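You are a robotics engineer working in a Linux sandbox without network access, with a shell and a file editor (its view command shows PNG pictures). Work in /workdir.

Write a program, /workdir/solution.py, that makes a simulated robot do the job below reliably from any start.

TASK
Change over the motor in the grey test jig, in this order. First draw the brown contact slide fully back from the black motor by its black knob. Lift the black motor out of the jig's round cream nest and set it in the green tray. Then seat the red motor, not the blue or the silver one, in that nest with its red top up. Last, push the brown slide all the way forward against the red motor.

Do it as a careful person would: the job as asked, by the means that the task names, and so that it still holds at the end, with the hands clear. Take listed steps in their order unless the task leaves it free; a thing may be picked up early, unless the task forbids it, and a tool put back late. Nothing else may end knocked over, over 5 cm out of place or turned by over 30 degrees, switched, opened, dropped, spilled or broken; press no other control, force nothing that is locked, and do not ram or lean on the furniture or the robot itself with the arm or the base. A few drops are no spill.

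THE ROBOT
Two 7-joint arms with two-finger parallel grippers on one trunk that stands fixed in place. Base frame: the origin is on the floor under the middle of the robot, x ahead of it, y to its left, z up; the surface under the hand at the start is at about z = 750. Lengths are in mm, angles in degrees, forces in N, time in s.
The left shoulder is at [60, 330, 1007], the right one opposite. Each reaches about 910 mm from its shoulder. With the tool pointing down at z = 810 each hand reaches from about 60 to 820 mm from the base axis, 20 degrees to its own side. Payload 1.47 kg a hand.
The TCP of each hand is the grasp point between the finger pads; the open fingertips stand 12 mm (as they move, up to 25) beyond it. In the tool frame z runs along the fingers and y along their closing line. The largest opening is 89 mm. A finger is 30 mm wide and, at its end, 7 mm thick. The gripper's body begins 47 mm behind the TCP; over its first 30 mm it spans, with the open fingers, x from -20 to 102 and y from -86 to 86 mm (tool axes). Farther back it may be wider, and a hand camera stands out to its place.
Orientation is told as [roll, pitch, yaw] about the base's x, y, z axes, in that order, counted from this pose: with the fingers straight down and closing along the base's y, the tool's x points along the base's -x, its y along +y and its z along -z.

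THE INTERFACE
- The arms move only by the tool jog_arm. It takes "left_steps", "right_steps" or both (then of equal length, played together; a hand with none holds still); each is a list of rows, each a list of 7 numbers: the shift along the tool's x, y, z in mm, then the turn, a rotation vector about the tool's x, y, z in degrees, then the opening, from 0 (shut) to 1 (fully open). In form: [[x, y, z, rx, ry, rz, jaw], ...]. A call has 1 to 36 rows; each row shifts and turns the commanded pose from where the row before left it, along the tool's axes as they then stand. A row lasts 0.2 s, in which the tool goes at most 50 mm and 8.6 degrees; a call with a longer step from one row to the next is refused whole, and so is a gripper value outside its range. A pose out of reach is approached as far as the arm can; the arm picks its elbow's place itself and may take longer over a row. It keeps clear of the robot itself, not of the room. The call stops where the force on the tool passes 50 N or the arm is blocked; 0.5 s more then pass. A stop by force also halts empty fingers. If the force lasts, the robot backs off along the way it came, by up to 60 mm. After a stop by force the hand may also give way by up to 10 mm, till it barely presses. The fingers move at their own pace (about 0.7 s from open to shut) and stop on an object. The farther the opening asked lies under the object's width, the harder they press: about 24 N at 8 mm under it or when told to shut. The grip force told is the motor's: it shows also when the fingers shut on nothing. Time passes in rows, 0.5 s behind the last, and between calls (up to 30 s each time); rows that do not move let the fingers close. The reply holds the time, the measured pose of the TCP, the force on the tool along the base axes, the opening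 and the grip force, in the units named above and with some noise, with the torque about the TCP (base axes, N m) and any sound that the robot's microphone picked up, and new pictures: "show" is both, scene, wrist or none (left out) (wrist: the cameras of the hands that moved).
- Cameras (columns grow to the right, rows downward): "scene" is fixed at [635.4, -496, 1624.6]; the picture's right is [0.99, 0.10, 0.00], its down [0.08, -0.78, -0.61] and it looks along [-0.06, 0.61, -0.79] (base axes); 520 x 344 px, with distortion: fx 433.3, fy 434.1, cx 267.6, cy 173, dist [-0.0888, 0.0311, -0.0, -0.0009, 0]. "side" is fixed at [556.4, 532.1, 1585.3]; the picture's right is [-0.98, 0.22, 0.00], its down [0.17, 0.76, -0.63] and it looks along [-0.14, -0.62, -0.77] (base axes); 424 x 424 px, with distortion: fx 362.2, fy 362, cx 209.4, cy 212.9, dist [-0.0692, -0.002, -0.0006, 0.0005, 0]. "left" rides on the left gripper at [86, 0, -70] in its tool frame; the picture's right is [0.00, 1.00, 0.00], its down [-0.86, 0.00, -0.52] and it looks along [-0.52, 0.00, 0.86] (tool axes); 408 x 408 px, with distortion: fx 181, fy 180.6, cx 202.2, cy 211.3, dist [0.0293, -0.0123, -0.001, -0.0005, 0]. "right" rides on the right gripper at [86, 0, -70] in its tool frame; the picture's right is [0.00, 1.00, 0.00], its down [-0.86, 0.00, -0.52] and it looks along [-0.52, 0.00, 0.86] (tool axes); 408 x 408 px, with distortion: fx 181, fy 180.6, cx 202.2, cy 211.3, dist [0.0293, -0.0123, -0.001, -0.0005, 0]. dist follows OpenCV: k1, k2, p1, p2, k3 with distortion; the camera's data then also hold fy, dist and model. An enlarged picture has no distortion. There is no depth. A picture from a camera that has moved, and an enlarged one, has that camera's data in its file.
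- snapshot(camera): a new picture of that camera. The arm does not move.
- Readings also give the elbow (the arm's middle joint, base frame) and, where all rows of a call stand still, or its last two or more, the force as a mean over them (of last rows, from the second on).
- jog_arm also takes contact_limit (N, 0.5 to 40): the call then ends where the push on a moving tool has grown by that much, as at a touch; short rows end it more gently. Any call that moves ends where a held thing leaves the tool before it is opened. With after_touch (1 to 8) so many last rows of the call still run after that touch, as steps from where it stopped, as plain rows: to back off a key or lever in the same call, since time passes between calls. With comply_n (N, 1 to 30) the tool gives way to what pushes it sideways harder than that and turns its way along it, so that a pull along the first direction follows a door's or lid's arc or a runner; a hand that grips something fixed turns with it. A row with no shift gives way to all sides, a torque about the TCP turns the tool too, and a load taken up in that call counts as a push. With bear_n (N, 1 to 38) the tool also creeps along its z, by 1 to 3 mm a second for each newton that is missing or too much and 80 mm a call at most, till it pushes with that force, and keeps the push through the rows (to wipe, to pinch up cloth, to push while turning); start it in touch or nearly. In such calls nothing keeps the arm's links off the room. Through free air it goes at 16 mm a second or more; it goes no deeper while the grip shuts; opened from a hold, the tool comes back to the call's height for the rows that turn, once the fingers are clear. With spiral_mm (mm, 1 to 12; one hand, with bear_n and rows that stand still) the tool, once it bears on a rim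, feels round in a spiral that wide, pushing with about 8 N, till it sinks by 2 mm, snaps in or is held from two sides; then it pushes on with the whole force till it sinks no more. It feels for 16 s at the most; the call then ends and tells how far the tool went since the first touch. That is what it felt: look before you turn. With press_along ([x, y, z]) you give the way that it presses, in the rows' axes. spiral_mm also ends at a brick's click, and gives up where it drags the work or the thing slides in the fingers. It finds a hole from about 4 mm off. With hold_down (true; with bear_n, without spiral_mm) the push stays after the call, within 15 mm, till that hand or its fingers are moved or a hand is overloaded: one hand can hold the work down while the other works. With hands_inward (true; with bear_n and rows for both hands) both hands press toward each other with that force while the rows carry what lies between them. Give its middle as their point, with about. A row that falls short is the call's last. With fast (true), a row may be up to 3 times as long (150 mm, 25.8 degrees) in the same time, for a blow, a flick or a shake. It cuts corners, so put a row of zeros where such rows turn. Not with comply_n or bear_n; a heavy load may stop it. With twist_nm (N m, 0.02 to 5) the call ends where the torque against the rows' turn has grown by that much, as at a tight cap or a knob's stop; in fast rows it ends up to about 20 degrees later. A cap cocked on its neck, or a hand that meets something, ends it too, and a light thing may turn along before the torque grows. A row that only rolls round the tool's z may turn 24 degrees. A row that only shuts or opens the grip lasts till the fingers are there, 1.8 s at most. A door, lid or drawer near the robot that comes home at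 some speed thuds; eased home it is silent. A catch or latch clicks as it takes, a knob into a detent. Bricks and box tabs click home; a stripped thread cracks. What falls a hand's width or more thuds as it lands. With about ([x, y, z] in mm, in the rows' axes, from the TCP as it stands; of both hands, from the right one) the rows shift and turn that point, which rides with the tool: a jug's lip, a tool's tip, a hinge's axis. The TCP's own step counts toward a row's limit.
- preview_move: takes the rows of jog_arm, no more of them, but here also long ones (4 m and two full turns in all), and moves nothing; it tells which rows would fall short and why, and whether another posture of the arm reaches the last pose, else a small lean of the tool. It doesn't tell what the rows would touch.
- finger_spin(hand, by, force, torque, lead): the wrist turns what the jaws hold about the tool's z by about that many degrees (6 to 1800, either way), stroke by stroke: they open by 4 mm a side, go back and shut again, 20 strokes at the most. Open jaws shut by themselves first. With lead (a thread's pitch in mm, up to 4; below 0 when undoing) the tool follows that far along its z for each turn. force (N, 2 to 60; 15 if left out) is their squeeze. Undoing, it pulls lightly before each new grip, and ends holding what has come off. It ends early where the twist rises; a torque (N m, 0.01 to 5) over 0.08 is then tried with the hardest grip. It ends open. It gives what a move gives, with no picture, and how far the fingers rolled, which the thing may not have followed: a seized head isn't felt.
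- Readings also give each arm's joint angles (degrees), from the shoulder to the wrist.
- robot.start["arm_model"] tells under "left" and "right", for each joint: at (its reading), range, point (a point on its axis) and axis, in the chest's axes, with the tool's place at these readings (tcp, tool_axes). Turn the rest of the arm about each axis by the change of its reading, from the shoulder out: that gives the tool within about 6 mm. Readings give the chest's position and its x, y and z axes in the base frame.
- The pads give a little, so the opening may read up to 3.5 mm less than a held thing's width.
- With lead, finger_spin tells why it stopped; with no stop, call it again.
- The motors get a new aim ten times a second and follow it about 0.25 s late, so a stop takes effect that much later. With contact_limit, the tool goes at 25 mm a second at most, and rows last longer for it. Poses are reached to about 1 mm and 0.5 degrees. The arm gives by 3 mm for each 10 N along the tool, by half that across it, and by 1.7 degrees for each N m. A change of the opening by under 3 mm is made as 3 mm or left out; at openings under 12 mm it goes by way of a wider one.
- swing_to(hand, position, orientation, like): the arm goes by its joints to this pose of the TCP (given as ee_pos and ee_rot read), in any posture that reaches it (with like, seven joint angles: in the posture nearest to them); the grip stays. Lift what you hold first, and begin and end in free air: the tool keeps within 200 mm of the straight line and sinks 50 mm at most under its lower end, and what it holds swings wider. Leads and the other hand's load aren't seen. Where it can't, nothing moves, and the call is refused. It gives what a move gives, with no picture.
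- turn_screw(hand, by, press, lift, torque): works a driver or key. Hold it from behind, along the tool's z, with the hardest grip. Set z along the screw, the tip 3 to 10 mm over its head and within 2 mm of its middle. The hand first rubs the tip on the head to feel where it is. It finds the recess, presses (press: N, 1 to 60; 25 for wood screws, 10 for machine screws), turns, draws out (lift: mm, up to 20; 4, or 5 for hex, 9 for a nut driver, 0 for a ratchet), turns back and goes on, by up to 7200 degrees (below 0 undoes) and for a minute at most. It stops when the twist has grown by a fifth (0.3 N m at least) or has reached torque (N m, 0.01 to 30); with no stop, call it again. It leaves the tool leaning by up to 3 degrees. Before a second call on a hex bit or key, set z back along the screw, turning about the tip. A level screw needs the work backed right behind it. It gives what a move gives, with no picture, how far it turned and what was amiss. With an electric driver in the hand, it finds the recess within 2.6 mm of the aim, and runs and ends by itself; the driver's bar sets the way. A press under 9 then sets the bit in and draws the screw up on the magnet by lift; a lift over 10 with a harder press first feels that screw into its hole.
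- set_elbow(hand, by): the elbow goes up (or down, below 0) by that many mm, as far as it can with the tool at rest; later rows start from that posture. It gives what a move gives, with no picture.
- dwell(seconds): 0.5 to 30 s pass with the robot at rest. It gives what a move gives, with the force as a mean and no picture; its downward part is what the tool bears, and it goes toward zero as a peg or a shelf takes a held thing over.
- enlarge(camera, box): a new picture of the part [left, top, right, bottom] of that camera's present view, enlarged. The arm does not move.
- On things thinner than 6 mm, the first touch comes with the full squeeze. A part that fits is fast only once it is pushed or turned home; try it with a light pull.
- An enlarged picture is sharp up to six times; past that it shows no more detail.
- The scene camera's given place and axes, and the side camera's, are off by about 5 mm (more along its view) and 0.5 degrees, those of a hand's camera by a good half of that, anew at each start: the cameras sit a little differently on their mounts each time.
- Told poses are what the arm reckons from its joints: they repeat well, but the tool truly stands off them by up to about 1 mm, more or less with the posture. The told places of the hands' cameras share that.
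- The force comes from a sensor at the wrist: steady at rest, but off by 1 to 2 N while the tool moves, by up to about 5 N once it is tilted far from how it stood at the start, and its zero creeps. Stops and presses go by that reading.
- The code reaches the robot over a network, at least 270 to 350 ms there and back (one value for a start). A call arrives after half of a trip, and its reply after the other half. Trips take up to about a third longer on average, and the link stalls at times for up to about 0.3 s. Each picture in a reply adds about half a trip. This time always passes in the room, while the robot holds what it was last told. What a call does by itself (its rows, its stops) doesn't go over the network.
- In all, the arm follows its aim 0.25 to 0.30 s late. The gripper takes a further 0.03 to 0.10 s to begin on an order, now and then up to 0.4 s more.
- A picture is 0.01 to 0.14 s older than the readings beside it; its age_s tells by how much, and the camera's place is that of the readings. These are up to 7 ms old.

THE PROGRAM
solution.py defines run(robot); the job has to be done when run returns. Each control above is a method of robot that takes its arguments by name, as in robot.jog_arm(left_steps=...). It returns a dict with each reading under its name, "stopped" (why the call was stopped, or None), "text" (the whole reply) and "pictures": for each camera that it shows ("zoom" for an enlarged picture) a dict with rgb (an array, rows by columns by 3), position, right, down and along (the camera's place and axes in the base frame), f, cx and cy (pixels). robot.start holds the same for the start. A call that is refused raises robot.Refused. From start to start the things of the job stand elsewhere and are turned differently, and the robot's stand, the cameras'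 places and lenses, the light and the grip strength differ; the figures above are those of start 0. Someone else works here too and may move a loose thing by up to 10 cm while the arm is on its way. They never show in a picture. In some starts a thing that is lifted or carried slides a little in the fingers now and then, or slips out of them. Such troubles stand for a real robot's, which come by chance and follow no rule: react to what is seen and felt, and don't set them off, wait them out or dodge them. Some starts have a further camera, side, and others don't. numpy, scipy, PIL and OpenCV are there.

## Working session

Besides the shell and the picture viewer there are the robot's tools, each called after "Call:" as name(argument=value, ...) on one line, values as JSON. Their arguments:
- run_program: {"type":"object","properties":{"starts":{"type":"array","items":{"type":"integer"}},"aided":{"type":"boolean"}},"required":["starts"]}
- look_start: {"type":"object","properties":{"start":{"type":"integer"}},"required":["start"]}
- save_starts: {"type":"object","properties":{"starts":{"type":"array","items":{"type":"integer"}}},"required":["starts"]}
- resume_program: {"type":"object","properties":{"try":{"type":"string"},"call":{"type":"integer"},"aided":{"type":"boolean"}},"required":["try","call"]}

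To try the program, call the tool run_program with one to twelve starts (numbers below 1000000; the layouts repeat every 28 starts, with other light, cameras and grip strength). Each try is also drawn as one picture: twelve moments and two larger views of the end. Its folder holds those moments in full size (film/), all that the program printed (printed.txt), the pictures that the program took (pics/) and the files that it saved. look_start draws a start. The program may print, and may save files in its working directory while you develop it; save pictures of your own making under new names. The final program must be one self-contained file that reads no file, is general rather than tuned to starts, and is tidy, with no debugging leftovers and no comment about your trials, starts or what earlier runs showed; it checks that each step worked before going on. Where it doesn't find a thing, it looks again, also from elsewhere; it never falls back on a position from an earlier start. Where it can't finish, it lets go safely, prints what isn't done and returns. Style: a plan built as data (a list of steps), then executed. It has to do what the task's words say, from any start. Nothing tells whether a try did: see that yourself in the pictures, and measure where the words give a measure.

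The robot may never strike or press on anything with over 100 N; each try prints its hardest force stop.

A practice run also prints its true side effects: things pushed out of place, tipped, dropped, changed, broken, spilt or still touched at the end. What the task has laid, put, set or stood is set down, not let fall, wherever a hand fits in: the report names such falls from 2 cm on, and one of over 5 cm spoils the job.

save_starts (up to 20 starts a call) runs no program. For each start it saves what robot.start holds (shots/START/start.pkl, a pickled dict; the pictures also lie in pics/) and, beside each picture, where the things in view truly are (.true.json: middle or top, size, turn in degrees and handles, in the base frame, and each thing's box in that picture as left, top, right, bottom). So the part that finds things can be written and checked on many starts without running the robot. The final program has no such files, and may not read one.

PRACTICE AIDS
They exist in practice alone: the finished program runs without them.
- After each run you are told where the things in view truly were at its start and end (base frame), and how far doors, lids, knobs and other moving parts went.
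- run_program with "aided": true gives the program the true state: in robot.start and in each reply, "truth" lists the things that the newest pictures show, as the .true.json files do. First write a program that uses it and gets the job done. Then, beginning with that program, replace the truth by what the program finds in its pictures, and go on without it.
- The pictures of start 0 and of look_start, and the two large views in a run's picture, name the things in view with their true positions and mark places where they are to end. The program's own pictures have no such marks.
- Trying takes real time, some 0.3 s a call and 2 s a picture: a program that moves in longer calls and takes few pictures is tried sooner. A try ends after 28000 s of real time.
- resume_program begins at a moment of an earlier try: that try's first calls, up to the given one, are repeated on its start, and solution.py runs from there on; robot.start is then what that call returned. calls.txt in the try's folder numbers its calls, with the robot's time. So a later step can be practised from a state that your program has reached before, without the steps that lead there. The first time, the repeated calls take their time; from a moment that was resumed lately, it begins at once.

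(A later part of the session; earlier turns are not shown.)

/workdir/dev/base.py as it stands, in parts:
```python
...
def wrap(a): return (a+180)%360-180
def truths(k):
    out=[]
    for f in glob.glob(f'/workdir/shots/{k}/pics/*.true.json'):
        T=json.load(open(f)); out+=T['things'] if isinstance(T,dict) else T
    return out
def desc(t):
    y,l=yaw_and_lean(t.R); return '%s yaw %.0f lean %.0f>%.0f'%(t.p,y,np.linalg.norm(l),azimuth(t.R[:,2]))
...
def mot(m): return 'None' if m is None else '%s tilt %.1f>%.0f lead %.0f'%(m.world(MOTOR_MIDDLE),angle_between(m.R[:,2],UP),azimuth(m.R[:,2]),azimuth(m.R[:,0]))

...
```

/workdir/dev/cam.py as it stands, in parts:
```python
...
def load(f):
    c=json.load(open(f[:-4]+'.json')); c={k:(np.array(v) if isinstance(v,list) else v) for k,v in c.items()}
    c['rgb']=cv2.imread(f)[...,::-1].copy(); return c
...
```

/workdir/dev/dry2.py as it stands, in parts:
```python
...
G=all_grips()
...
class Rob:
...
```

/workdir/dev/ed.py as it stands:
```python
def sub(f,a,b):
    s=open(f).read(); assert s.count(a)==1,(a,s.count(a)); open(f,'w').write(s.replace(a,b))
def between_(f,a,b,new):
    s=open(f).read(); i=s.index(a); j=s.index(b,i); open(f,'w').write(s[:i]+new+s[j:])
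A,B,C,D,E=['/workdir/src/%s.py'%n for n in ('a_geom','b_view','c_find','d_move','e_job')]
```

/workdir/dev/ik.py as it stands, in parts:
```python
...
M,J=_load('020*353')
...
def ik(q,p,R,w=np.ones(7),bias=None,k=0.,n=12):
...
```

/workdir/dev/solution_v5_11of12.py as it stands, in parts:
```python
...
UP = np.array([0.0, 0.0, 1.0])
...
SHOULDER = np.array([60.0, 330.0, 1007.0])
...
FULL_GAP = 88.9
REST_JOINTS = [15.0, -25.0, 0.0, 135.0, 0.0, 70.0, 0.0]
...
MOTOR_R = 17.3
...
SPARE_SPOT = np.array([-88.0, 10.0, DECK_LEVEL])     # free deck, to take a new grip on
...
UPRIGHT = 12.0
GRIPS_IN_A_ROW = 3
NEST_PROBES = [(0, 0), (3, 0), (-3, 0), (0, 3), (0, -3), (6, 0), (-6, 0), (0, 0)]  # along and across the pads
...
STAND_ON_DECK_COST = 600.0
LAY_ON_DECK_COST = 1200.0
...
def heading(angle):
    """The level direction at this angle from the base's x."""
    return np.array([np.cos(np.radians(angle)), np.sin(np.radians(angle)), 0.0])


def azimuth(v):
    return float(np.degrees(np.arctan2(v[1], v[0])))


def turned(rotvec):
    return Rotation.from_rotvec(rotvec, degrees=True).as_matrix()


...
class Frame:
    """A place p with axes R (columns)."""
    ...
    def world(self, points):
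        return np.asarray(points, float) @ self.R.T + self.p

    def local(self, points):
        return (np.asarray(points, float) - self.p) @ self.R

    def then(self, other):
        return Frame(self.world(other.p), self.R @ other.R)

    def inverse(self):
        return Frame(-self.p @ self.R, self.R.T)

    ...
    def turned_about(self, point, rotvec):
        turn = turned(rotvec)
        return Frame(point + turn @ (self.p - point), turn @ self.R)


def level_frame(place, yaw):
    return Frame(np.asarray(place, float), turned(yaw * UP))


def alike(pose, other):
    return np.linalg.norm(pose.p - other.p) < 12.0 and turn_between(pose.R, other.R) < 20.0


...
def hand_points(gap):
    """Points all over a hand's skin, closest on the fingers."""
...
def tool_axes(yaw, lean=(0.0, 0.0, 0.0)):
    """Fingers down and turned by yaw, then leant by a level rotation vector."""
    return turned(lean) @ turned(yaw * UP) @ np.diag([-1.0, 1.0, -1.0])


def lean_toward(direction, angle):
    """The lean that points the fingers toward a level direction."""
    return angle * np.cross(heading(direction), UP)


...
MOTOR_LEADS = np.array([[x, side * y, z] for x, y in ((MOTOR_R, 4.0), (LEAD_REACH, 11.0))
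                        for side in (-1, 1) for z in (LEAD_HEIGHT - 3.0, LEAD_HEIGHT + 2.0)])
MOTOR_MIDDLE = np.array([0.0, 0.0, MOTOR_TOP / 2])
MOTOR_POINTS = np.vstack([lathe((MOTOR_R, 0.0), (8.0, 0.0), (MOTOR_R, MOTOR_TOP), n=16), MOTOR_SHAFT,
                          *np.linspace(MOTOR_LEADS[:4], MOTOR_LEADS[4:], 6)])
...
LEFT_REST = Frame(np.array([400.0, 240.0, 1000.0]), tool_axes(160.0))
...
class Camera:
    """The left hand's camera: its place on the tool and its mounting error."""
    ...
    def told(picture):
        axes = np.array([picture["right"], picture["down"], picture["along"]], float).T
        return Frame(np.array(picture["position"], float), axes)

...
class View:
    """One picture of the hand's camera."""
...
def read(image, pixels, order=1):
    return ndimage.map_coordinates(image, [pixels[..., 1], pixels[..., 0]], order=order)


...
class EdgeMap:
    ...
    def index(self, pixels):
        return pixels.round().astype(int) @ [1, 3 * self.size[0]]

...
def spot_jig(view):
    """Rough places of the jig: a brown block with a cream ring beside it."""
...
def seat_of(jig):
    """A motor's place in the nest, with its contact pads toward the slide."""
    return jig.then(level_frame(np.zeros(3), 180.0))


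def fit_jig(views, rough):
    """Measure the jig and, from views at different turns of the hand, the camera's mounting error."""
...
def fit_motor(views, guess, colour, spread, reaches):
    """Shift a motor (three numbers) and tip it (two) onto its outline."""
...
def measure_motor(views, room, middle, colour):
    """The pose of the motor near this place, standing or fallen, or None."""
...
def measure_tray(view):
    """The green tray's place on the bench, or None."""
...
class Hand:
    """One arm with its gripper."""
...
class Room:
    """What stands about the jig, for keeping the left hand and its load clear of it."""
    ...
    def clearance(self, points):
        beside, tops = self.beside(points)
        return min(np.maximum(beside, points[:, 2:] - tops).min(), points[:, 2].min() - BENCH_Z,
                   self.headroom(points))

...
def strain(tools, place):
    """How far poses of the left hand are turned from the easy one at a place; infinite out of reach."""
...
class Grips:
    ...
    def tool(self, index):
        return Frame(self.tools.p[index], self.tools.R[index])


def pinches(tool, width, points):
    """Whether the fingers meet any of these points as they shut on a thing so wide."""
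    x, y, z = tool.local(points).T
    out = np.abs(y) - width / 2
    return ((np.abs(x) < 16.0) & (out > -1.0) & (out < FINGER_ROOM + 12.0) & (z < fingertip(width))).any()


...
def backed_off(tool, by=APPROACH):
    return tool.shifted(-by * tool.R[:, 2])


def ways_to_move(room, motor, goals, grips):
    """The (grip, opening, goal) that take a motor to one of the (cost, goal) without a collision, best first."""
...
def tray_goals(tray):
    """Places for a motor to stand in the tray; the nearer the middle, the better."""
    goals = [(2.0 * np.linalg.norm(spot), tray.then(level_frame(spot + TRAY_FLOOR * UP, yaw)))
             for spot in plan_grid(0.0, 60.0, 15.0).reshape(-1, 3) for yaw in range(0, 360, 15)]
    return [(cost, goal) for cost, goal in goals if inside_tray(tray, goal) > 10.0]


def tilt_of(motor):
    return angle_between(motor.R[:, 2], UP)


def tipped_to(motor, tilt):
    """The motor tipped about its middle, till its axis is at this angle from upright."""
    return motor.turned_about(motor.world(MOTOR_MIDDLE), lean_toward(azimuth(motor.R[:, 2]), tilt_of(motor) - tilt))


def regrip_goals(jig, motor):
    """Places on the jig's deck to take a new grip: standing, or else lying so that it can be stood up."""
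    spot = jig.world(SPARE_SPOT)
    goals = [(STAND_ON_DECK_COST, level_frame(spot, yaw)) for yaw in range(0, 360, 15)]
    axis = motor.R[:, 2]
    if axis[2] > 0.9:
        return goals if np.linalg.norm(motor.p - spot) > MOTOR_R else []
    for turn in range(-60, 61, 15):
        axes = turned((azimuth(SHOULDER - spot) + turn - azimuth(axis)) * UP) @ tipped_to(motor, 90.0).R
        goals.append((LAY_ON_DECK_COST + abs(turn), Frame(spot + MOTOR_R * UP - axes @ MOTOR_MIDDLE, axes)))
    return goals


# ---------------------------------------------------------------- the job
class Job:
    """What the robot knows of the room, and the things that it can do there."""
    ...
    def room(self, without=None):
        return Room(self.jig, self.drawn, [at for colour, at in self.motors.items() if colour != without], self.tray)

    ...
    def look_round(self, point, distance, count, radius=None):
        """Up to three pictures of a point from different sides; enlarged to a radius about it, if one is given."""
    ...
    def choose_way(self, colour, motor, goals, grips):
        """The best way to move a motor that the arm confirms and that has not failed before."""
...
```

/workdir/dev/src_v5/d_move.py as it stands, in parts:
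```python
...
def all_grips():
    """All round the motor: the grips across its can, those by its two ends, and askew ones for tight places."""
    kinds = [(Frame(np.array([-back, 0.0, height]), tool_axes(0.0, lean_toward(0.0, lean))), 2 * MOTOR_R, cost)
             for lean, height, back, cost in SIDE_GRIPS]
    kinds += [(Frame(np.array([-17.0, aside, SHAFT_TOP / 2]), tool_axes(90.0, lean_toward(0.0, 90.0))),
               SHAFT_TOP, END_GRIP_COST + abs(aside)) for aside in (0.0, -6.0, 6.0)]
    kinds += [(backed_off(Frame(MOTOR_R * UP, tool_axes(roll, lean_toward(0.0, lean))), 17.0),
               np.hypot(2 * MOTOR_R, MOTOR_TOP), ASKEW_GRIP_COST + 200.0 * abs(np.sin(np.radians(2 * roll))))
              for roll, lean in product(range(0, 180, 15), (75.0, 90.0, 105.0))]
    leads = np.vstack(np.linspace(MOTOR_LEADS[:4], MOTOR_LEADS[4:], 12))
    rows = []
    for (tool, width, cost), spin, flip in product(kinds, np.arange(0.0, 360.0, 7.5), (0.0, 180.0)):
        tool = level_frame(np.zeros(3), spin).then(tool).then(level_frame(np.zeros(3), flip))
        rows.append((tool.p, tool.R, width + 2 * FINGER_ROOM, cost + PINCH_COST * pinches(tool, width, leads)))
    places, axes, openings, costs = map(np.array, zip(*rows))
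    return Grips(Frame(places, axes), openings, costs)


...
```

View /workdir/pics/inhand.png

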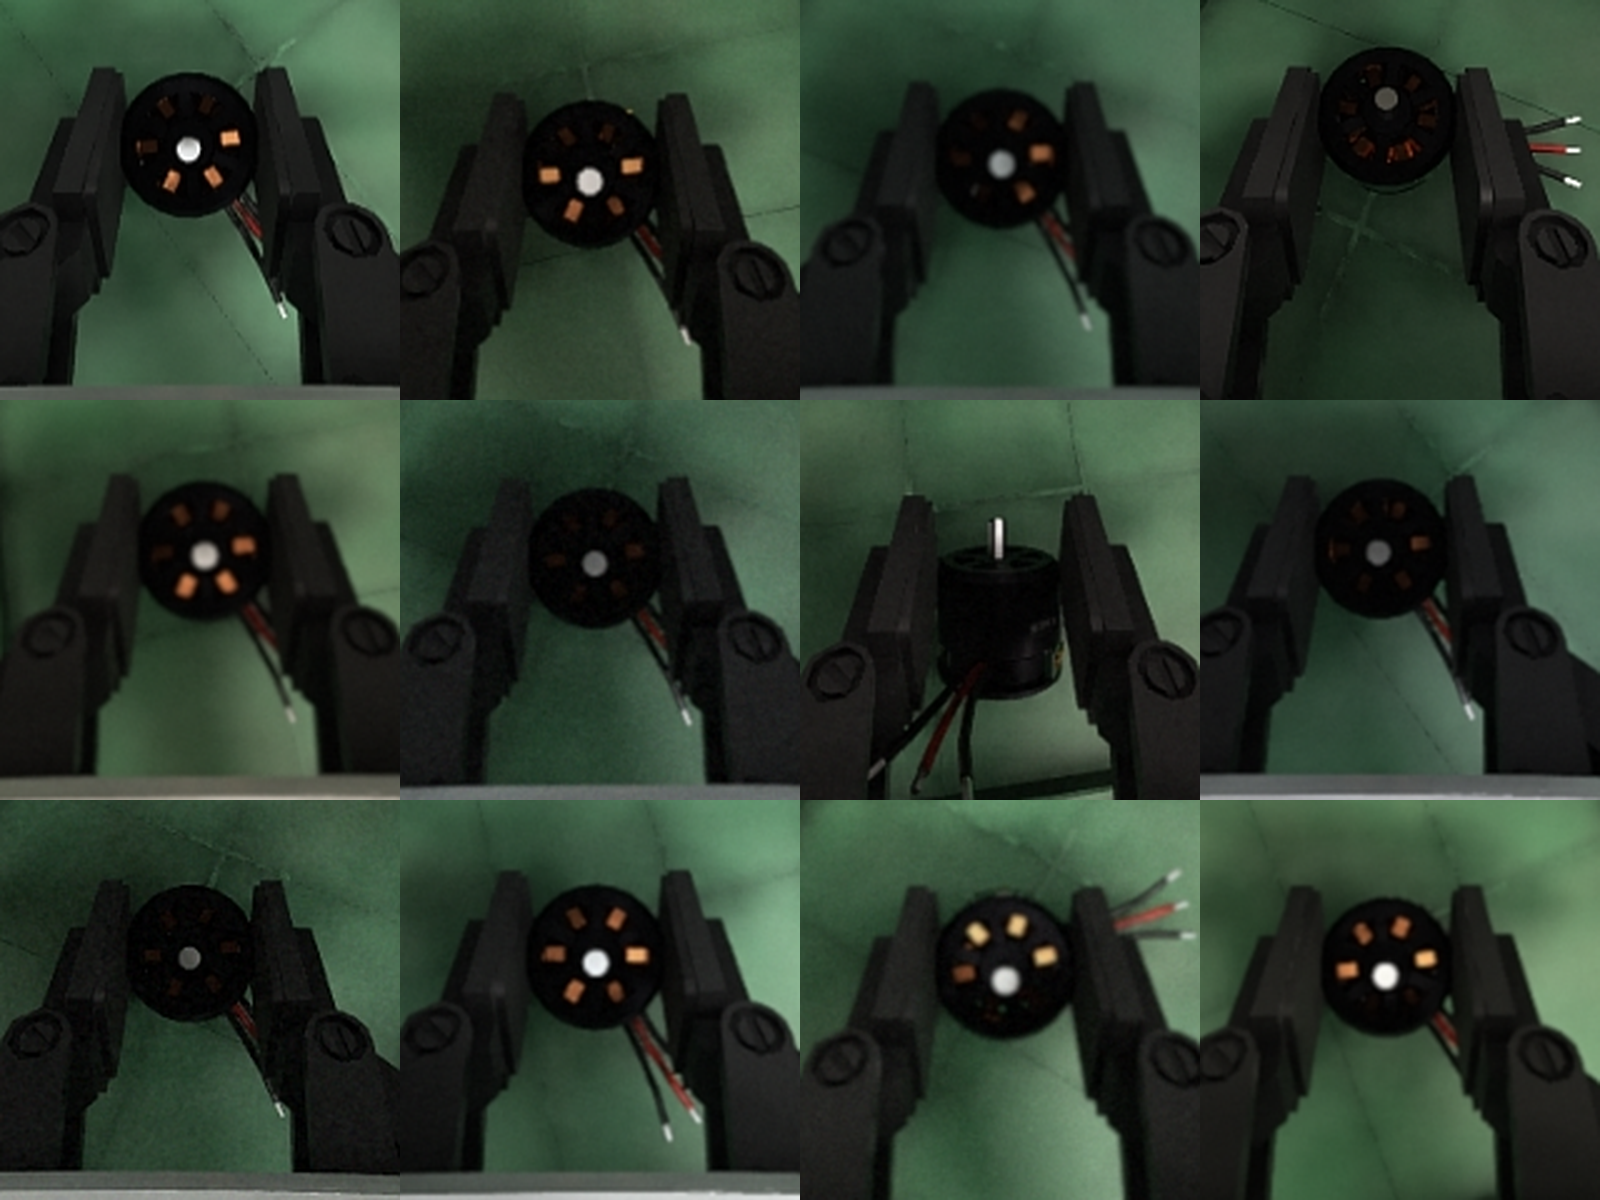

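```bash
cd /workdir && sed -n '/^def fit_held/,/^def [a-z]/p' dev/src_v1/c_find.py; grep -n -B3 -A12 "fit_held" dev/src_v1/e_job.py; cat runs/031_start17093/pics/072_zoom.json; echo; cat runs/031_start17093/pics/060_left.json; echo; cat dev/dry2.py; cat dev/ik.py
```

```text
def fit_held_motor(view, tool, held, colour):
    """A motor's place in the tool frame, after it may have slid or pivoted between the pads."""
    def placed(x):
        return held.turned_about(held.world(MOTOR_MIDDLE), [0.0, x[3], 0.0]).shifted(x[:3])

    numbers, quality = fit_outlines([view], lambda x: motor_parts(tool.then(placed(x)), colour),
                                    [4, 0.5, 4, 4], (9, 6, 4, 2, 1.5, 1.5))
    return placed(numbers), quality


def find_leads(views, motor):
193-    def look_at_held(self, colour, held):
194-        """The motor's place in the tool frame as it is now."""
195-        view = self.zoom(self.left.pose.then(held).world(MOTOR_MIDDLE), 50.0)
196:        seen, quality = fit_held_motor(view, self.left.pose, held, colour)
197-        if quality < 0.55 or np.linalg.norm(seen.p - held.p) < 2.0:
198-            return held
199-        return seen if turn_between(seen.R, held.R) > 9.0 else Frame(seen.p, held.R)
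200-
201-    def lower(self, place, probes):
202-        """Lower the held motor till it touches; while that is on a rim, lift it and try just beside."""
203-        across, heights = place.R[:, 1], []
204-        for x, y in probes:
205-            aim = place.shifted(x * np.cross(across, UP) + y * across)
206-            if heights:
207-                self.left.move(self.left.pose.shifted((RING_TOP + 2.0) * UP), step=4.0)
208-            self.left.move(aim.shifted((self.left.pose.p[2] - aim.p[2]) * UP), step=4.0, turn=3.0)
{"position": [826.3, 42.0, 933.6], "right": [-0.3476, -0.9377, -0.0047], "down": [-0.9206, 0.3422, -0.1887], "along": [0.1785, -0.0613, -0.982], "f": 490.2, "cx": 210.9, "cy": 208.4, "age_s": 0.032}
{"position": [869.8, 25.0, 918.2], "right": [-0.4191, -0.9079, -0.002], "down": [-0.8976, 0.4147, -0.1501], "along": [0.137, -0.0611, -0.9887], "f": 181.0, "cx": 202.2, "cy": 211.3, "fy": 180.6, "dist": [0.0293, -0.0123, -0.001, -0.0005, 0], "model": "radial", "age_s": 0.038}
_n=__name__; __name__='x'; exec(open('/workdir/dev/ik.py').read()); __name__=_n
from multiprocessing import Pool
G=all_grips()
def eul(R): return Rotation.from_matrix(R@tool_axes(0.).T).as_euler('xyz',degrees=True)
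class Rob:
    class Refused(Exception): pass
    def __init__(s,q): s.q=np.array(q,float); s.gap=FULL_GAP; s.hist=[]; s.short=0; s.n=0; s.start=s.reply(); s.swings=0
    def reply(s,st=None):
        p,R,_,P=fk(s.q); return {'left_ee_pos':p,'left_ee_rot':eul(R),'left_finger_gap':s.gap,'left_joint angles':list(s.q),'stopped':st,'text':'','left_elbow':P[3]}
    def run(s,rows,rec=None):
        q=s.q; p,R,_,_=fk(q); worst=0
        for r in rows:
            n=int(max(np.linalg.norm(r[:3])/25,np.linalg.norm(r[3:6])/6))+1
            for i in range(1,n+1):
                q,e=ik(q,p+R@r[:3]*i/n,R@turned(np.array(r[3:6])*i/n),n=6); worst=max(worst,e)
                if rec is not None: rec.append(q)
            p=p+R@r[:3]; R=R@turned(r[3:6])
        return q,worst
    def jog_arm(s,left_steps,**k):
        rows=np.array(left_steps)
        s.q,e=s.run(rows,s.hist); s.short=max(s.short,e); s.n+=len(rows)+4; s.gap=max(rows[-1,6]*FULL_GAP,35); return s.reply()
    def preview_move(s,left_steps): return {'text':'fall short' if s.run(np.array(left_steps))[1]>3 else ''}
    def set_elbow(s,hand,by):
        p,R,_,_=fk(s.q); s.n+=8
        for i in range(40):
            _,_,Jm,P=fk(s.q); nv=np.linalg.svd(Jm)[2][-1]
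            c=[ik(s.q+sg*2*nv,p,R)[0] for sg in (1,-1)]; z=[fk(x)[3][3,2] for x in c]
            if max(z)<P[3,2]+0.1: break
            s.q=c[int(np.argmax(z))]
        return s.reply()
    def swing_to(s,hand,position,orientation,like):
        R=Rotation.from_euler('xyz',orientation,degrees=True).as_matrix()@tool_axes(0.); s.swings+=1
        s.q=ik(like,np.array(position),R,n=60)[0]; s.n+=12; return s.reply()
def one(a):
    k,seed=a; rng=np.random.default_rng(seed)
    T=truths(k); n=np.array([t for t in T if 'nest' in t['name']][0]['top']); tr=[t for t in T if t['name']=='tested motor tray'][0]
    rob=Rob(pickle.load(open(f'/workdir/shots/{k}/start.pkl','rb'))['left_joint angles'])
    j=Job.__new__(Job); j.robot=rob; j.left=Hand(rob,'left'); j.grips=G; j.jig=level_frame(n,0); j.drawn=36; j.in_vain=[]; j.motors={'black':n+15*UP,'blue':n+[-43,222,-28],'silver':n+[-41,159,-28]}
    tp=np.array(tr['top'])-[0,0,4]
    if seed:
        for _ in range(99):
            q=tp+heading(rng.uniform(0,360))*rng.uniform(0,100)
            if q[0]-n[0]>200 and q[1]-n[1]>-60 and q[1]-n[1]<190: tp=q; break
    tray=level_frame(tp,tr['yaw']); out=[]
    j.zoom=j.snapshot=lambda *a:1; globals()['fit_motor']=lambda v,m,*a:(m,1.)
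    def mark(t):
        h=np.abs(np.array(rob.hist+[rob.q])).max(0); out.append('%s[%d %d %d %d]%s'%(t,h[0],h[2],h[4],h[6],'!%d'%rob.short if rob.short>3 else '')); rob.hist.clear(); rob.short=0
    try:
        j.left.move(Frame(np.array(SURVEY_PLACES[0]),tool_axes(0.)))
        for offset,yaw,lean in JIG_VIEWS: j.left.move(Frame(n+offset,tool_axes(yaw,lean_toward(yaw+180.,lean))))
        rest=getattr(j,'rest_left',lambda:j.travel(LEFT_REST))
        rest(); j.look_round(j.jig.world([0.0,BLOCK_Y-18,BLOCK_TOP]),90.,2,85.); mark('J')
        j.look_round(j.jig.world(TRAY_SEARCH[0]),170.,1)
        j.look_round(n+15*UP,75.,3,70.); mark('L')
        j.move_motor('black',seat_of(j.jig),tray_goals(tray)); mark('B'); out.append('%d'%rob.q[4])
        j.look_round(j.motors['black'],75.,3,70.); j.look_round(tray.p,170.,1); mark('C')
        j.look_round(j.jig.world(MOTOR_SEARCH[0]),150.,2); m=level_frame(n+[-130,163,-43],174); j.look_round(m.world(MOTOR_MIDDLE),75.,3,70.)
        j.move_motor('red',m,[(0,seat_of(j.jig))]); j.look_round(n+15*UP,75.,3,70.); mark('R'); rest(); mark('E')
    except Failed as e: mark('X'); out.append('FAILED '+str(e))
    return '%d %s %s | rows %d sw %d'%(k,n[:2].round(),' '.join(out),rob.n,rob.swings)
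if __name__=='__main__':
    if len(sys.argv)>2: exec(open(sys.argv[2]).read())
    with Pool(2) as p: print('\n'.join(p.map(one,[(k,int(sys.argv[1])*(k+1)) for k in ([int(x) for x in os.environ["KS"].split()] if "KS" in os.environ else range(28))])))
exec(open('/workdir/dev/base.py').read())
def _load(d): return pickle.load(open(glob.glob('/workdir/runs/%s/jogs.pkl'%d)[-1],'rb'))
M,J=_load('020*353')
L=M['left']; AT=np.array(L['at']); PT=np.array(L['point']); AX=np.array(L['axis']); RNG=np.array(L['range'])
CH=np.array([0,0,1007.])
def rod(a,t):
    K=np.array([[0,-a[2],a[1]],[a[2],0,-a[0]],[-a[1],a[0],0]]); return np.eye(3)+np.sin(t)*K+(1-np.cos(t))*K@K
def fk(q):
    R=np.eye(3); t=np.zeros(3); P=[];A=[]
    for i in range(7):
        P.append(R@PT[i]+t); A.append(R@AX[i])
        r=rod(AX[i],np.radians(q[i]-AT[i])); t=t+R@(PT[i]-r@PT[i]); R=R@r
    p=R@np.array(L['tcp'])+t; P=np.array(P);A=np.array(A)
    return p+CH,R@np.array(L['tool_axes']).T,np.vstack([np.cross(A,p-P).T/1000,A.T]),P+CH
def ik(q,p,R,w=np.ones(7),bias=None,k=0.,n=12):
    q=np.array(q,float)
    for it in range(n):
        p0,R0,Jm,_=fk(q); e=np.r_[(p-p0)/1000,Rotation.from_matrix(R@R0.T).as_rotvec()]
        if it and np.abs(e).max()<2e-4: break
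        Jw=Jm*w; Pi=Jw.T@np.linalg.inv(Jw@Jw.T+1e-5*np.eye(6))
        dq=w*(Pi@e)
        if bias is not None and it==0: dq+=(np.eye(7)-w[:,None]*Pi@Jm)@(k*np.radians(bias-q))
        dq*=min(1,0.3/max(np.abs(dq).max(),1e-9))
        q=np.clip(q+np.degrees(dq),*RNG.T)
    p0,R0,_,_=fk(q)
    return q,np.linalg.norm(p-p0)
def replay(j,**kw):
    side,p0,R0,j0,rows,p1,R1,j1,st=j; q=np.array(j0,float); p,R,_,_=fk(q)
    for r in rows:
        p=p+R@r[:3]; R=R@turned(r[3:6]); q,_=ik(q,p,R,**kw)
    return q
if __name__=='__main__':
    np.set_printoptions(precision=0)
    for j in J:
        if j[0]=='left' and np.abs(np.subtract(j[3],j[7])).max()>8:
            print(len(j[4]),(fk(j[7])[0]-j[5]),np.array(j[7]),replay(j)-j[7])
```

```bash
cd /workdir && sed -i 's/j.in_vain=\[\];/j.in_vain=[]; j.missed=[]; j.tray=None;/' dev/dry2.py && cat >> dev/base.py <<'E'

from PIL import Image as _Im
def loadpic(f):
    p=json.load(open(f[:-3]+'json')); p['rgb']=np.array(_Im.open(f).convert('RGB')); return p
def stdcam():
    cam=Camera.__new__(Camera); d=pickle.load(open(glob.glob('/workdir/runs/030_start311/k01*.pkl')[0],'rb')); cam.on_tool=Frame(*d['on_tool'][1:]); cam.error=np.zeros(6); return cam
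def runcam(d):
    cam=stdcam(); fs=sorted(glob.glob(d+'/pics/*_zoom.png'))[:3]; s=[f for f in sorted(glob.glob(d+'/pics/*_left.png')) if f<fs[0]][-1]
    rough=next(spot_jig(View(loadpic(s),cam,FULL_GAP))); jig,q=fit_jig([View(loadpic(f),cam,FULL_GAP) for f in fs],rough); return cam,jig
E
cat > dev/p42.py <<'E'
_n=__name__; __name__='x'; exec(open('/workdir/dev/dry2.py').read())
d='/workdir/runs/031_start17093'; cam,J=runcam(d)
tray=measure_tray(View(loadpic(d+'/pics/079_left.png'),cam,FULL_GAP)); room=Room(J,36,[],tray)
V=[View(loadpic(d+'/pics/%03d_zoom.png'%i),cam,FULL_GAP) for i in (82,84,87)]
m=measure_motor(V,room,np.array([860,60,770.]),'black'); print(J.p,tray.p,mot(m),m.R[:,0])
pickle.dump((J.p,J.R,tray.p,tray.R,m.p,m.R),open('/tmp/c17093.pkl','wb'))
seen=[]
for grip,op,goal in ways_to_move(room,m,tray_goals(tray)+regrip_goals(J,m),G):
    pick,place=m.then(grip),goal.then(grip)
    if any(alike(pick,a) and alike(place,b) for a,b in seen): continue
    seen.append((pick,place))
    q,e=ik([0,40,0,70,0,40,0],pick.p,pick.R,n=100); q2,e2=ik([0,40,0,70,0,40,0],place.p,place.R,n=100)
    print(grip.p,op,desc(pick),q,'%.1f'%e,'|',desc(place),'%.1f'%e2,mot(goal))
s=strain(m.then(G.tools),m.p)
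for i in np.flatnonzero(s<np.inf):
    t=m.then(G.tool(i)); c=room.clearance(t.world(hand_points(G.openings[i])))
    if c>-6: print(G.tool(i).p,G.costs[i],G.openings[i],desc(t),'clear %.1f'%c, 'ik %.1f'%ik([0,40,0,70,0,40,0],t.p,t.R,n=100)[1])
E
python dev/p42.py | cut -c1-220 | head -70
```

```text
[614.8 -29.8 796.2] [872.6  28.9 750. ] [862.2  63.1 770. ] tilt 91.0>-22 lead 68 [ 0.4  0.9 -0.1]
[-4.2 15.6 15. ] 49.6 [861.7  61.1 786. ] yaw 154 lean 54>-17 [20.2 73.1 -4.5 59.2 -6.8 -6.6  2.6] 0.2 | [526.  -18.1 817.6] yaw 19 lean 55>-152 0.0 [526.8 -20.  801.5] tilt 90.0>-157 lead -67
[ 0.  16.2 15. ] 49.6 [863.3  65.  786. ] yaw 162 lean 54>-27 [  7.5  74.6  19.6  58.7  -2.1  -4.4 -11.9] 0.0 | [524.6 -19.8 817.6] yaw 267 lean 55>78 0.0 [526.8 -20.  801.5] tilt 90.0>83 lead 173
[ 6.2 15.  15. ] 2220.0 49.6 [865.5  70.6 784. ] yaw 174 lean 59>-41 clear -4.1 ik 0.0
[ 4.2 15.6 15. ] 2220.0 49.6 [864.8  68.8 784.9] yaw 170 lean 57>-37 clear -0.9 ik 0.0
[ 2.1 16.1 15. ] 2220.0 49.6 [864.   67.  785.6] yaw 166 lean 55>-32 clear 2.7 ik 0.0
[ 0.  16.2 15. ] 2220.0 49.6 [863.3  65.  786. ] yaw 162 lean 54>-27 clear 6.5 ik 0.0
[-2.1 16.1 15. ] 2220.0 49.6 [862.5  63.1 786.2] yaw 158 lean 54>-22 clear 10.6 ik 0.0
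[-4.2 15.6 15. ] 220.0 49.6 [861.7  61.1 786. ] yaw 154 lean 54>-17 clear 6.7 ik 0.2
[-6.2 15.  15. ] 220.0 49.6 [860.9  59.2 785.6] yaw 150 lean 55>-12 clear 2.9 ik 0.0
[-8.1 14.  15. ] 220.0 49.6 [860.2  57.3 785. ] yaw 146 lean 57>-7 clear -0.7 ik 0.0
[-9.9 12.9 15. ] 220.0 49.6 [859.4  55.5 784. ] yaw 142 lean 59>-2 clear -3.9 ik 0.0
```

```bash
cd /workdir && cat > dev/p43.py <<'E'
_n=__name__; __name__='x'; exec(open('/workdir/dev/dry2.py').read()); __name__='__main__'
from collections import Counter
def chain(i):
    rng=np.random.default_rng(i); k=int(rng.integers(28))
    T=truths(k); n=np.array([t for t in T if 'nest' in t['name']][0]['top']); tr=[t for t in T if t['name']=='tested motor tray'][0]
    J=level_frame(n,0); tray=level_frame(np.array(tr['top'])-[0,0,4],tr['yaw'])
    rob=Rob(ik(REST_JOINTS,LEFT_REST.p,LEFT_REST.R,n=60)[0])
    j=Job.__new__(Job); j.robot=rob; j.left=Hand(rob,'left'); j.grips=G; j.jig=J; j.drawn=36; j.in_vain=[]; j.missed=[]; j.tray=tray
    j.motors={'blue':n+[-43,222,-28],'silver':n+[-41,159,-28]}; j.zoom=j.snapshot=lambda *a:1
    room=j.room()
    for _ in range(999):
        p=tray.world([*rng.uniform(-65,65,2),4]) if i%3 else J.world([100,0,-47])+(tray.p-J.world([100,0,-47]))*rng.uniform(0,.6)+[*rng.normal(0,30,2),0]
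        ax=heading(rng.uniform(0,360)); roll=rng.choice([-100,100,rng.uniform(-100,100)])
        x=turned(ax*roll)@UP; R=np.c_[x,np.cross(ax,x),ax]; m=Frame(p+MOTOR_R*UP-R@MOTOR_MIDDLE,R)
        if room.clearance(m.world(MOTOR_POINTS)+UP)>0 and np.linalg.norm((room.rim-p)[:,:2],axis=1).min()>19: break
    if i==0:
        a=pickle.load(open('/tmp/c17093.pkl','rb')); j.jig=J=Frame(*a[:2]); j.tray=tray=Frame(*a[2:4]); m=Frame(*a[4:])
    m0=m; log=''
    for step in range(7):
        try:
            j.look_round(m.world(MOTOR_MIDDLE),75.,3,70.)
            goals=tray_goals(tray); grip,op,goal=j.choose_way('black',m,goals+regrip_goals(J,m),G)
        except Failed as e: log+='x'; continue
        pick=m.then(grip); log+='p'*bool(pinches(pick,op-15,j.room().rim))
        if any(goal is g for _,g in goals): log+='F'; break
        j.in_vain.append((pick,goal.then(grip))); log+='S' if goal.R[2,2]>.9 else 'L'; m=goal
    return log,mot(m0),J.p
with Pool(2) as p: R=p.map(chain,range(int(sys.argv[1])),1)
print(R[0]); print(Counter(r[0] for r in R))
for r in R:
    if 'F' not in r[0]: print(r)
E
nproc; OMP_NUM_THREADS=1 timeout 570 python dev/p43.py 60
```

```text
2
('xxxxxxx', '[862.2  63.1 770. ] tilt 91.0>-22 lead 68', array([614.8, -29.8, 796.2]))
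Counter({'LF': 29, 'xxxxxxx': 15, 'F': 7, 'pLF': 5, 'SF': 2, 'LSF': 1, 'LxF': 1})
('xxxxxxx', '[862.2  63.1 770. ] tilt 91.0>-22 lead 68', array([614.8, -29.8, 796.2]))
('xxxxxxx', '[828.  -97.7 771.3] tilt 90.0>33 lead 123', array([565., -30., 797.]))
('xxxxxxx', '[863.9 -63.9 771.3] tilt 90.0>103 lead -167', array([615., -30., 797.]))
('xxxxxxx', '[905.1 -34.8 771.3] tilt 90.0>-76 lead 14', array([615., -30., 797.]))
('xxxxxxx', '[852.4 -68.2 771.3] tilt 90.0>94 lead -176', array([565., -30., 797.]))
('xxxxxxx', '[887.  123.9 771.3] tilt 90.0>-50 lead -140', array([615., -30., 797.]))
('xxxxxxx', '[894.6  65.  771.3] tilt 90.0>125 lead 35', array([565., -30., 797.]))
('xxxxxxx', '[896.8 -55.1 771.3] tilt 90.0>12 lead 102', array([615., -30., 797.]))
('xxxxxxx', '[734.3 -78.  767.3] tilt 90.0>-35 lead 55', array([565., -30., 797.]))
('xxxxxxx', '[885.5 -23.3 771.3] tilt 90.0>170 lead 80', array([565., -30., 797.]))
('xxxxxxx', '[738.1 -80.  767.3] tilt 90.0>142 lead 52', array([615., -30., 797.]))
('xxxxxxx', '[818.2 -86.3 771.3] tilt 90.0>-62 lead -152', array([615., -30., 797.]))
('xxxxxxx', '[883.3  50.2 771.3] tilt 90.0>-58 lead -148', array([515., -30., 797.]))
('xxxxxxx', '[859.   33.4 771.3] tilt 90.0>2 lead -88', array([565., -30., 797.]))
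('xxxxxxx', '[ 915.  -138.6  771.3] tilt 90.0>-99 lead 171', array([515., -80., 797.]))
```

```bash
cd /workdir && python - <<'E'
exec(open('dev/ed.py').read())
s=open(D).read(); i=s.index("def regrip_goals(")
open(D,'w').write(s[:i]+'''def regrip_goals(jig, motor):
    """Places on the jig's deck to take a new grip: standing, or else lying, best with its top toward the robot."""
    spot = jig.world(SPARE_SPOT)
    goals = [(STAND_ON_DECK_COST, level_frame(spot, yaw)) for yaw in range(0, 360, 15)]
    axis = motor.R[:, 2]
    if axis[2] > 0.9:
        return goals if np.linalg.norm(motor.p - spot) > MOTOR_R else []
    for turn in range(-180, 180, 15):
        axes = turned((azimuth(SHOULDER - spot) + turn - azimuth(axis)) * UP) @ tipped_to(motor, 90.0).R
        cost = LAY_ON_DECK_COST + abs(turn) + 10.0 * max(abs(turn) - 60.0, 0.0)
        goals.append((cost, Frame(spot + MOTOR_R * UP - axes @ MOTOR_MIDDLE, axes)))
    return goals
''')
sub(A,"GRIPS_IN_A_ROW = 3","GRIPS_IN_A_ROW = 4")
sub('dev/p43.py',"return log,mot(m0),J.p","return log,mot(m0),J.p,i,(J.p,J.R,tray.p,tray.R,m0.p,m0.R)")
sub('dev/p43.py',"print(R[0]);","pickle.dump(R,open('/tmp/chains.pkl','wb')); print(R[0][:4]);")
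sub('dev/p43.py',"print(r)","print(r[:4],'rel %.0f dist %.0f'%(wrap(azimuth(r[4][5][:,2])-azimuth(r[4][4]-SHOULDER)),np.linalg.norm((r[4][4]-SHOULDER)[:2])))")
E
OMP_NUM_THREADS=1 timeout 570 python dev/p43.py 60
```

```text
('LF', '[862.2  63.1 770. ] tilt 91.0>-22 lead 68', array([614.8, -29.8, 796.2]), 0)
Counter({'LF': 31, 'xxxxxxx': 13, 'F': 7, 'pLF': 5, 'SF': 2, 'LSF': 1, 'LxF': 1})
('xxxxxxx', '[828.  -97.7 771.3] tilt 90.0>33 lead 123', array([565., -30., 797.]), 2) rel 63 dist 872
('xxxxxxx', '[863.9 -63.9 771.3] tilt 90.0>103 lead -167', array([615., -30., 797.]), 5) rel 130 dist 905
('xxxxxxx', '[905.1 -34.8 771.3] tilt 90.0>-76 lead 14', array([615., -30., 797.]), 8) rel -54 dist 911
('xxxxxxx', '[852.4 -68.2 771.3] tilt 90.0>94 lead -176', array([565., -30., 797.]), 13) rel 122 dist 895
('xxxxxxx', '[887.  123.9 771.3] tilt 90.0>-50 lead -140', array([615., -30., 797.]), 14) rel -37 dist 840
('xxxxxxx', '[894.6  65.  771.3] tilt 90.0>125 lead 35', array([565., -30., 797.]), 16) rel 144 dist 888
('xxxxxxx', '[896.8 -55.1 771.3] tilt 90.0>12 lead 102', array([615., -30., 797.]), 28) rel 37 dist 909
('xxxxxxx', '[734.3 -78.  767.3] tilt 90.0>-35 lead 55', array([565., -30., 797.]), 30) rel -4 dist 773
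('xxxxxxx', '[885.5 -23.3 771.3] tilt 90.0>170 lead 80', array([565., -30., 797.]), 31) rel -167 dist 912
('xxxxxxx', '[738.1 -80.  767.3] tilt 90.0>142 lead 52', array([615., -30., 797.]), 33) rel 173 dist 807
('xxxxxxx', '[818.2 -86.3 771.3] tilt 90.0>-62 lead -152', array([615., -30., 797.]), 41) rel -34 dist 853
('xxxxxxx', '[883.3  50.2 771.3] tilt 90.0>-58 lead -148', array([515., -30., 797.]), 43) rel -40 dist 858
('xxxxxxx', '[ 915.  -138.6  771.3] tilt 90.0>-99 lead 171', array([515., -80., 797.]), 56) rel -71 dist 970
```

```bash
cd /workdir && cat > dev/p44.py <<'E'
exec(open('/workdir/dev/base.py').read())
grip=Frame(np.array([-7.,0,37]),tool_axes(0.,lean_toward(0.,40))).then(level_frame(np.zeros(3),180))
for d in sorted(glob.glob('/workdir/runs/031_*')+glob.glob('/workdir/runs/025_*')):
    cam,J=runcam(d); P=[loadpic(f) for f in sorted(glob.glob(d+'/pics/*_left.png'))]
    p=min(P,key=lambda p:p['position'][2]); v=View(p,cam,34.6); tool=v.told.then(cam.on_tool.inverse())
    m=tool.then(grip.inverse()); out=[]
    for a in (0,15,-15,30,-30,45,-45):
        g=m.turned_about(m.world(25*UP),a*tool.R[:,1])
        now,q=fit_motor([v],g,'black',[3,3,1,1,1],(6,3,1.5)); out.append('%.2f/%.1f'%(q,np.linalg.norm(now.p-g.p)))
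    print(d[-10:],'%.0f'%tilt_of(m),*out)
E
python dev/p44.py
```

```text
_start1009 0 1.00/0.5 0.55/2.1 1.00/0.6 0.48/3.3 0.71/2.4 0.50/5.7 0.46/2.1
start10097 0 1.00/1.8 0.48/0.7 1.00/1.5 0.45/1.0 0.50/1.5 0.48/3.3 0.43/3.1
_start2018 0 1.00/0.8 0.72/1.8 1.00/0.7 0.48/1.9 0.50/2.2 0.48/4.2 0.48/3.5
_start3030 0 1.00/1.4 0.57/1.3 1.00/1.1 0.48/1.4 0.52/2.5 0.50/3.8 0.52/3.8
_start4043 0 1.00/1.6 0.71/1.0 1.00/1.4 0.48/0.9 0.46/2.1 0.48/3.2 0.44/3.7
_start5060 1 1.00/0.7 0.97/2.1 1.00/0.7 0.54/2.3 0.67/3.4 0.57/4.6 0.52/3.3
_start6071 0 0.97/0.4 0.59/2.2 0.97/0.5 0.50/3.0 0.52/1.5 0.42/5.2 0.44/2.5
_start7063 0 1.00/0.8 0.90/1.8 0.97/0.9 0.46/1.7 0.50/1.8 0.50/4.0 0.44/3.6
_start8073 0 1.00/0.3 0.55/1.8 1.00/0.3 0.48/2.6 0.48/1.8 0.48/4.9 0.44/2.9
_start9082 0 1.00/0.7 0.59/1.2 1.00/0.5 0.48/2.2 0.46/2.0 0.50/4.6 0.44/3.2
start11200 0 1.00/1.4 0.73/1.4 1.00/1.4 0.48/1.0 0.47/2.6 0.46/3.4 0.46/4.3
start12043 0 1.00/1.3 0.48/0.4 1.00/1.1 0.47/1.8 0.55/2.8 0.48/4.1 0.45/3.3
start13164 0 1.00/0.5 0.69/1.8 1.00/0.3 0.48/2.1 0.52/1.8 0.48/4.4 0.44/2.9
start14005 15 0.19/0.7 0.82/6.0 0.19/0.9 0.50/0.5 0.10/1.2 0.52/3.6 0.13/4.0
start15128 0 1.00/1.1 0.76/2.5 0.97/1.0 0.44/2.3 0.46/1.8 0.56/4.4 0.44/3.4
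start16252 0 1.00/0.4 0.50/1.0 1.00/0.2 0.46/2.4 0.52/1.8 0.50/4.6 0.46/2.5
start17093 0 0.19/2.9 0.10/1.6 0.21/2.5 0.11/1.3 0.19/4.8 0.07/0.4 0.41/1.8
start18214 0 1.00/1.5 0.77/1.3 1.00/1.5 0.50/1.1 0.50/2.7 0.46/3.5 0.44/4.4
start19335 0 0.97/1.3 0.59/1.3 0.97/1.2 0.45/1.4 0.50/2.6 0.44/3.8 0.44/4.0
start20176 0 1.00/1.0 0.70/3.3 1.00/1.2 0.48/3.8 0.60/1.8 0.07/0.2 0.50/2.0
start21298 0 1.00/0.5 0.90/1.9 1.00/0.4 0.48/2.4 0.50/1.7 0.50/4.7 0.43/2.5
start22139 0 1.00/1.6 0.47/0.3 1.00/1.5 0.46/1.9 0.43/0.7 0.50/4.3 0.44/1.6
```

```bash
cd /workdir && cat > dev/p45.py <<'E'
exec(open('/workdir/dev/base.py').read())
R=pickle.load(open('/tmp/chains.pkl','rb'))
for r in R:
    if 'F' in r[0]: continue
    a=r[4]; J=Frame(*a[:2]); tray=Frame(*a[2:4]); m=Frame(*a[4:]); room=Room(J,36,[],tray); mid=m.world(MOTOR_MIDDLE)
    leads=m.world(np.vstack(np.linspace(MOTOR_LEADS[:4],MOTOR_LEADS[4:],12)))
    ok=[]; n=0; best=-99
    for az,lean,flip,side in product(np.arange(-100,60,7.5),(0,15,25,35,45,55,59),(0,180),(0,-12,12)):
        Rr=tool_axes(az+180+flip,lean_toward(az,lean))@turned([side,0,0]); t=backed_off(Frame(mid+6*UP*lean/55,Rr),15)
        if strain(t,mid)==np.inf: continue
        n+=1; c=min(room.clearance(backed_off(t,b).world(hand_points(60.8))) for b in (0,50)); best=max(best,c)
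        if c>2.5: ok.append((int(wrap(az-azimuth(m.R[:,2]))),lean,side,'l'*bool(pinches(t,45.8,leads))+'r'*bool(pinches(t,45.8,room.rim))))
    print(r[3],J.local(mid),n,'%.1f'%best,len(ok),[o for o in ok if o[2]==0][:30:3])
E
python dev/p45.py
```

```text
2 [263.  -67.7 -25.7] 30 5.0 1 []
5 [248.9 -33.9 -25.7] 0 -99.0 0 []
8 [290.1  -4.8 -25.7] 0 -99.0 0 []
13 [287.4 -38.2 -25.7] 0 -99.0 0 []
14 [272.  153.9 -25.7] 110 12.0 70 [(17, 45, 0, 'l'), (32, 45, 0, 'l'), (40, 45, 0, 'l'), (47, 45, 0, ''), (55, 45, 0, ''), (62, 45, 0, ''), (70, 55, 0, '')]
16 [329.6  95.  -25.7] 38 12.0 36 [(-165, 59, 0, 'r'), (-150, 55, 0, 'r'), (-142, 59, 0, 'r'), (-127, 55, 0, 'r')]
28 [281.8 -25.1 -25.7] 0 -99.0 0 []
30 [169.3 -48.  -29.7] 369 8.0 25 [(-50, 35, 0, 'r'), (-50, 59, 0, 'r'), (-42, 55, 0, 'r'), (-35, 35, 0, 'r'), (-35, 59, 0, 'lr')]
31 [320.5   6.7 -25.7] 0 -99.0 0 []
33 [123.1 -50.  -29.7] 350 6.3 2 [(-151, 35, 0, '')]
41 [203.2 -56.3 -25.7] 71 8.0 9 [(7, 59, 0, 'lr')]
43 [368.3  80.2 -25.7] 59 12.0 51 [(17, 55, 0, 'lr'), (25, 59, 0, 'lr'), (32, 59, 0, 'r'), (40, 59, 0, 'r'), (47, 59, 0, 'r'), (62, 55, 0, 'r')]
56 [400.  -58.6 -25.7] 0 -99.0 0 []
```

```bash
cd /workdir && cat > dev/p46.py <<'E'
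exec(open('/workdir/dev/base.py').read())
R=pickle.load(open('/tmp/chains.pkl','rb'))
src=open('/workdir/src/d_move.py').read()
for name,new in (('old','(75.0, 90.0, 105.0)'),('wide','range(45, 136, 15)'),('w5','range(50, 131, 20)')):
    exec(src.replace('(75.0, 90.0, 105.0)',new)); t=time.time(); G=all_grips(); print(name,len(G.costs),'%.1f'%(time.time()-t))
    for r in R:
        if r[3] not in (2,14,16,30,33,41,43): continue
        a=r[4]; J=Frame(*a[:2]); tray=Frame(*a[2:4]); m=Frame(*a[4:]); room=Room(J,36,[],tray); t=time.time()
        w=next(ways_to_move(room,m,tray_goals(tray)+regrip_goals(J,m),G),None)
        print('  ',r[3],'%.1fs'%(time.time()-t),w and (desc(m.then(w[0])),w[1],desc(w[2].then(w[0])),bool(pinches(m.then(w[0]),w[1]-15,room.rim))))
    t=time.time(); next(ways_to_move(room,seat_of(J),tray_goals(tray)+regrip_goals(J,seat_of(J)),G)); print('   nominal %.1f'%(time.time()-t),len(tray_goals(tray)))
E
OMP_NUM_THREADS=1 python dev/p46.py
```

```text
old 5184 0.3
   2 2.4s None
   14 1.7s None
   16 1.7s None
   30 1.4s None
   33 1.8s None
   41 1.5s None
   43 2.0s None
   nominal 4.1 1132
wide 9792 0.6
   2 3.5s None
   14 3.8s ('[877.7 124.2 784.3] yaw 167 lean 40>-11', np.float64(60.79475952551777), '[535.3 -15.8 815.3] yaw 15 lean 40>-162', False)
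   16 6.8s ('[880.2  68.1 782.2] yaw 173 lean 50>-5', np.float64(60.79475952551777), '[462.3 -20.7 813.2] yaw 188 lean 50>9', True)
   30 4.4s ('[734.5 -66.9 778.7] yaw 96 lean 48>-83', np.float64(60.79475952551777), '[475.8 -31.1 813.7] yaw 271 lean 48>92', True)
   33 4.8s None
   41 3.7s None
   43 3.2s ('[872.   50.4 782.6] yaw 171 lean 48>-10', np.float64(60.79475952551777), '[438.  -17.4 813.6] yaw 5 lean 48>-176', True)
   nominal 9.0 1132
w5 7488 0.4
   2 3.0s None
   14 3.0s ('[875.2 118.7 781.4] yaw 195 lean 54>14', np.float64(60.79475952551777), '[537.2 -12.2 812.4] yaw 29 lean 54>-152', False)
   16 4.7s None
   30 3.6s ('[734.  -72.3 782.6] yaw 283 lean 26>-73', np.float64(60.79475952551777), '[476.8 -25.8 817.6] yaw 98 lean 26>102', True)
   33 3.8s ('[729.7 -77.5 782.9] yaw 185 lean 23>-9', np.float64(60.79475952551777), '[518.6 -17.7 817.9] yaw 186 lean 23>-8', False)
   41 2.7s None
   43 2.8s ('[872.8  53.8 782.3] yaw 155 lean 50>-25', np.float64(60.79475952551777), '[437.9 -18.  813.3] yaw 4 lean 50>-176', True)
   nominal 5.6 1132
```

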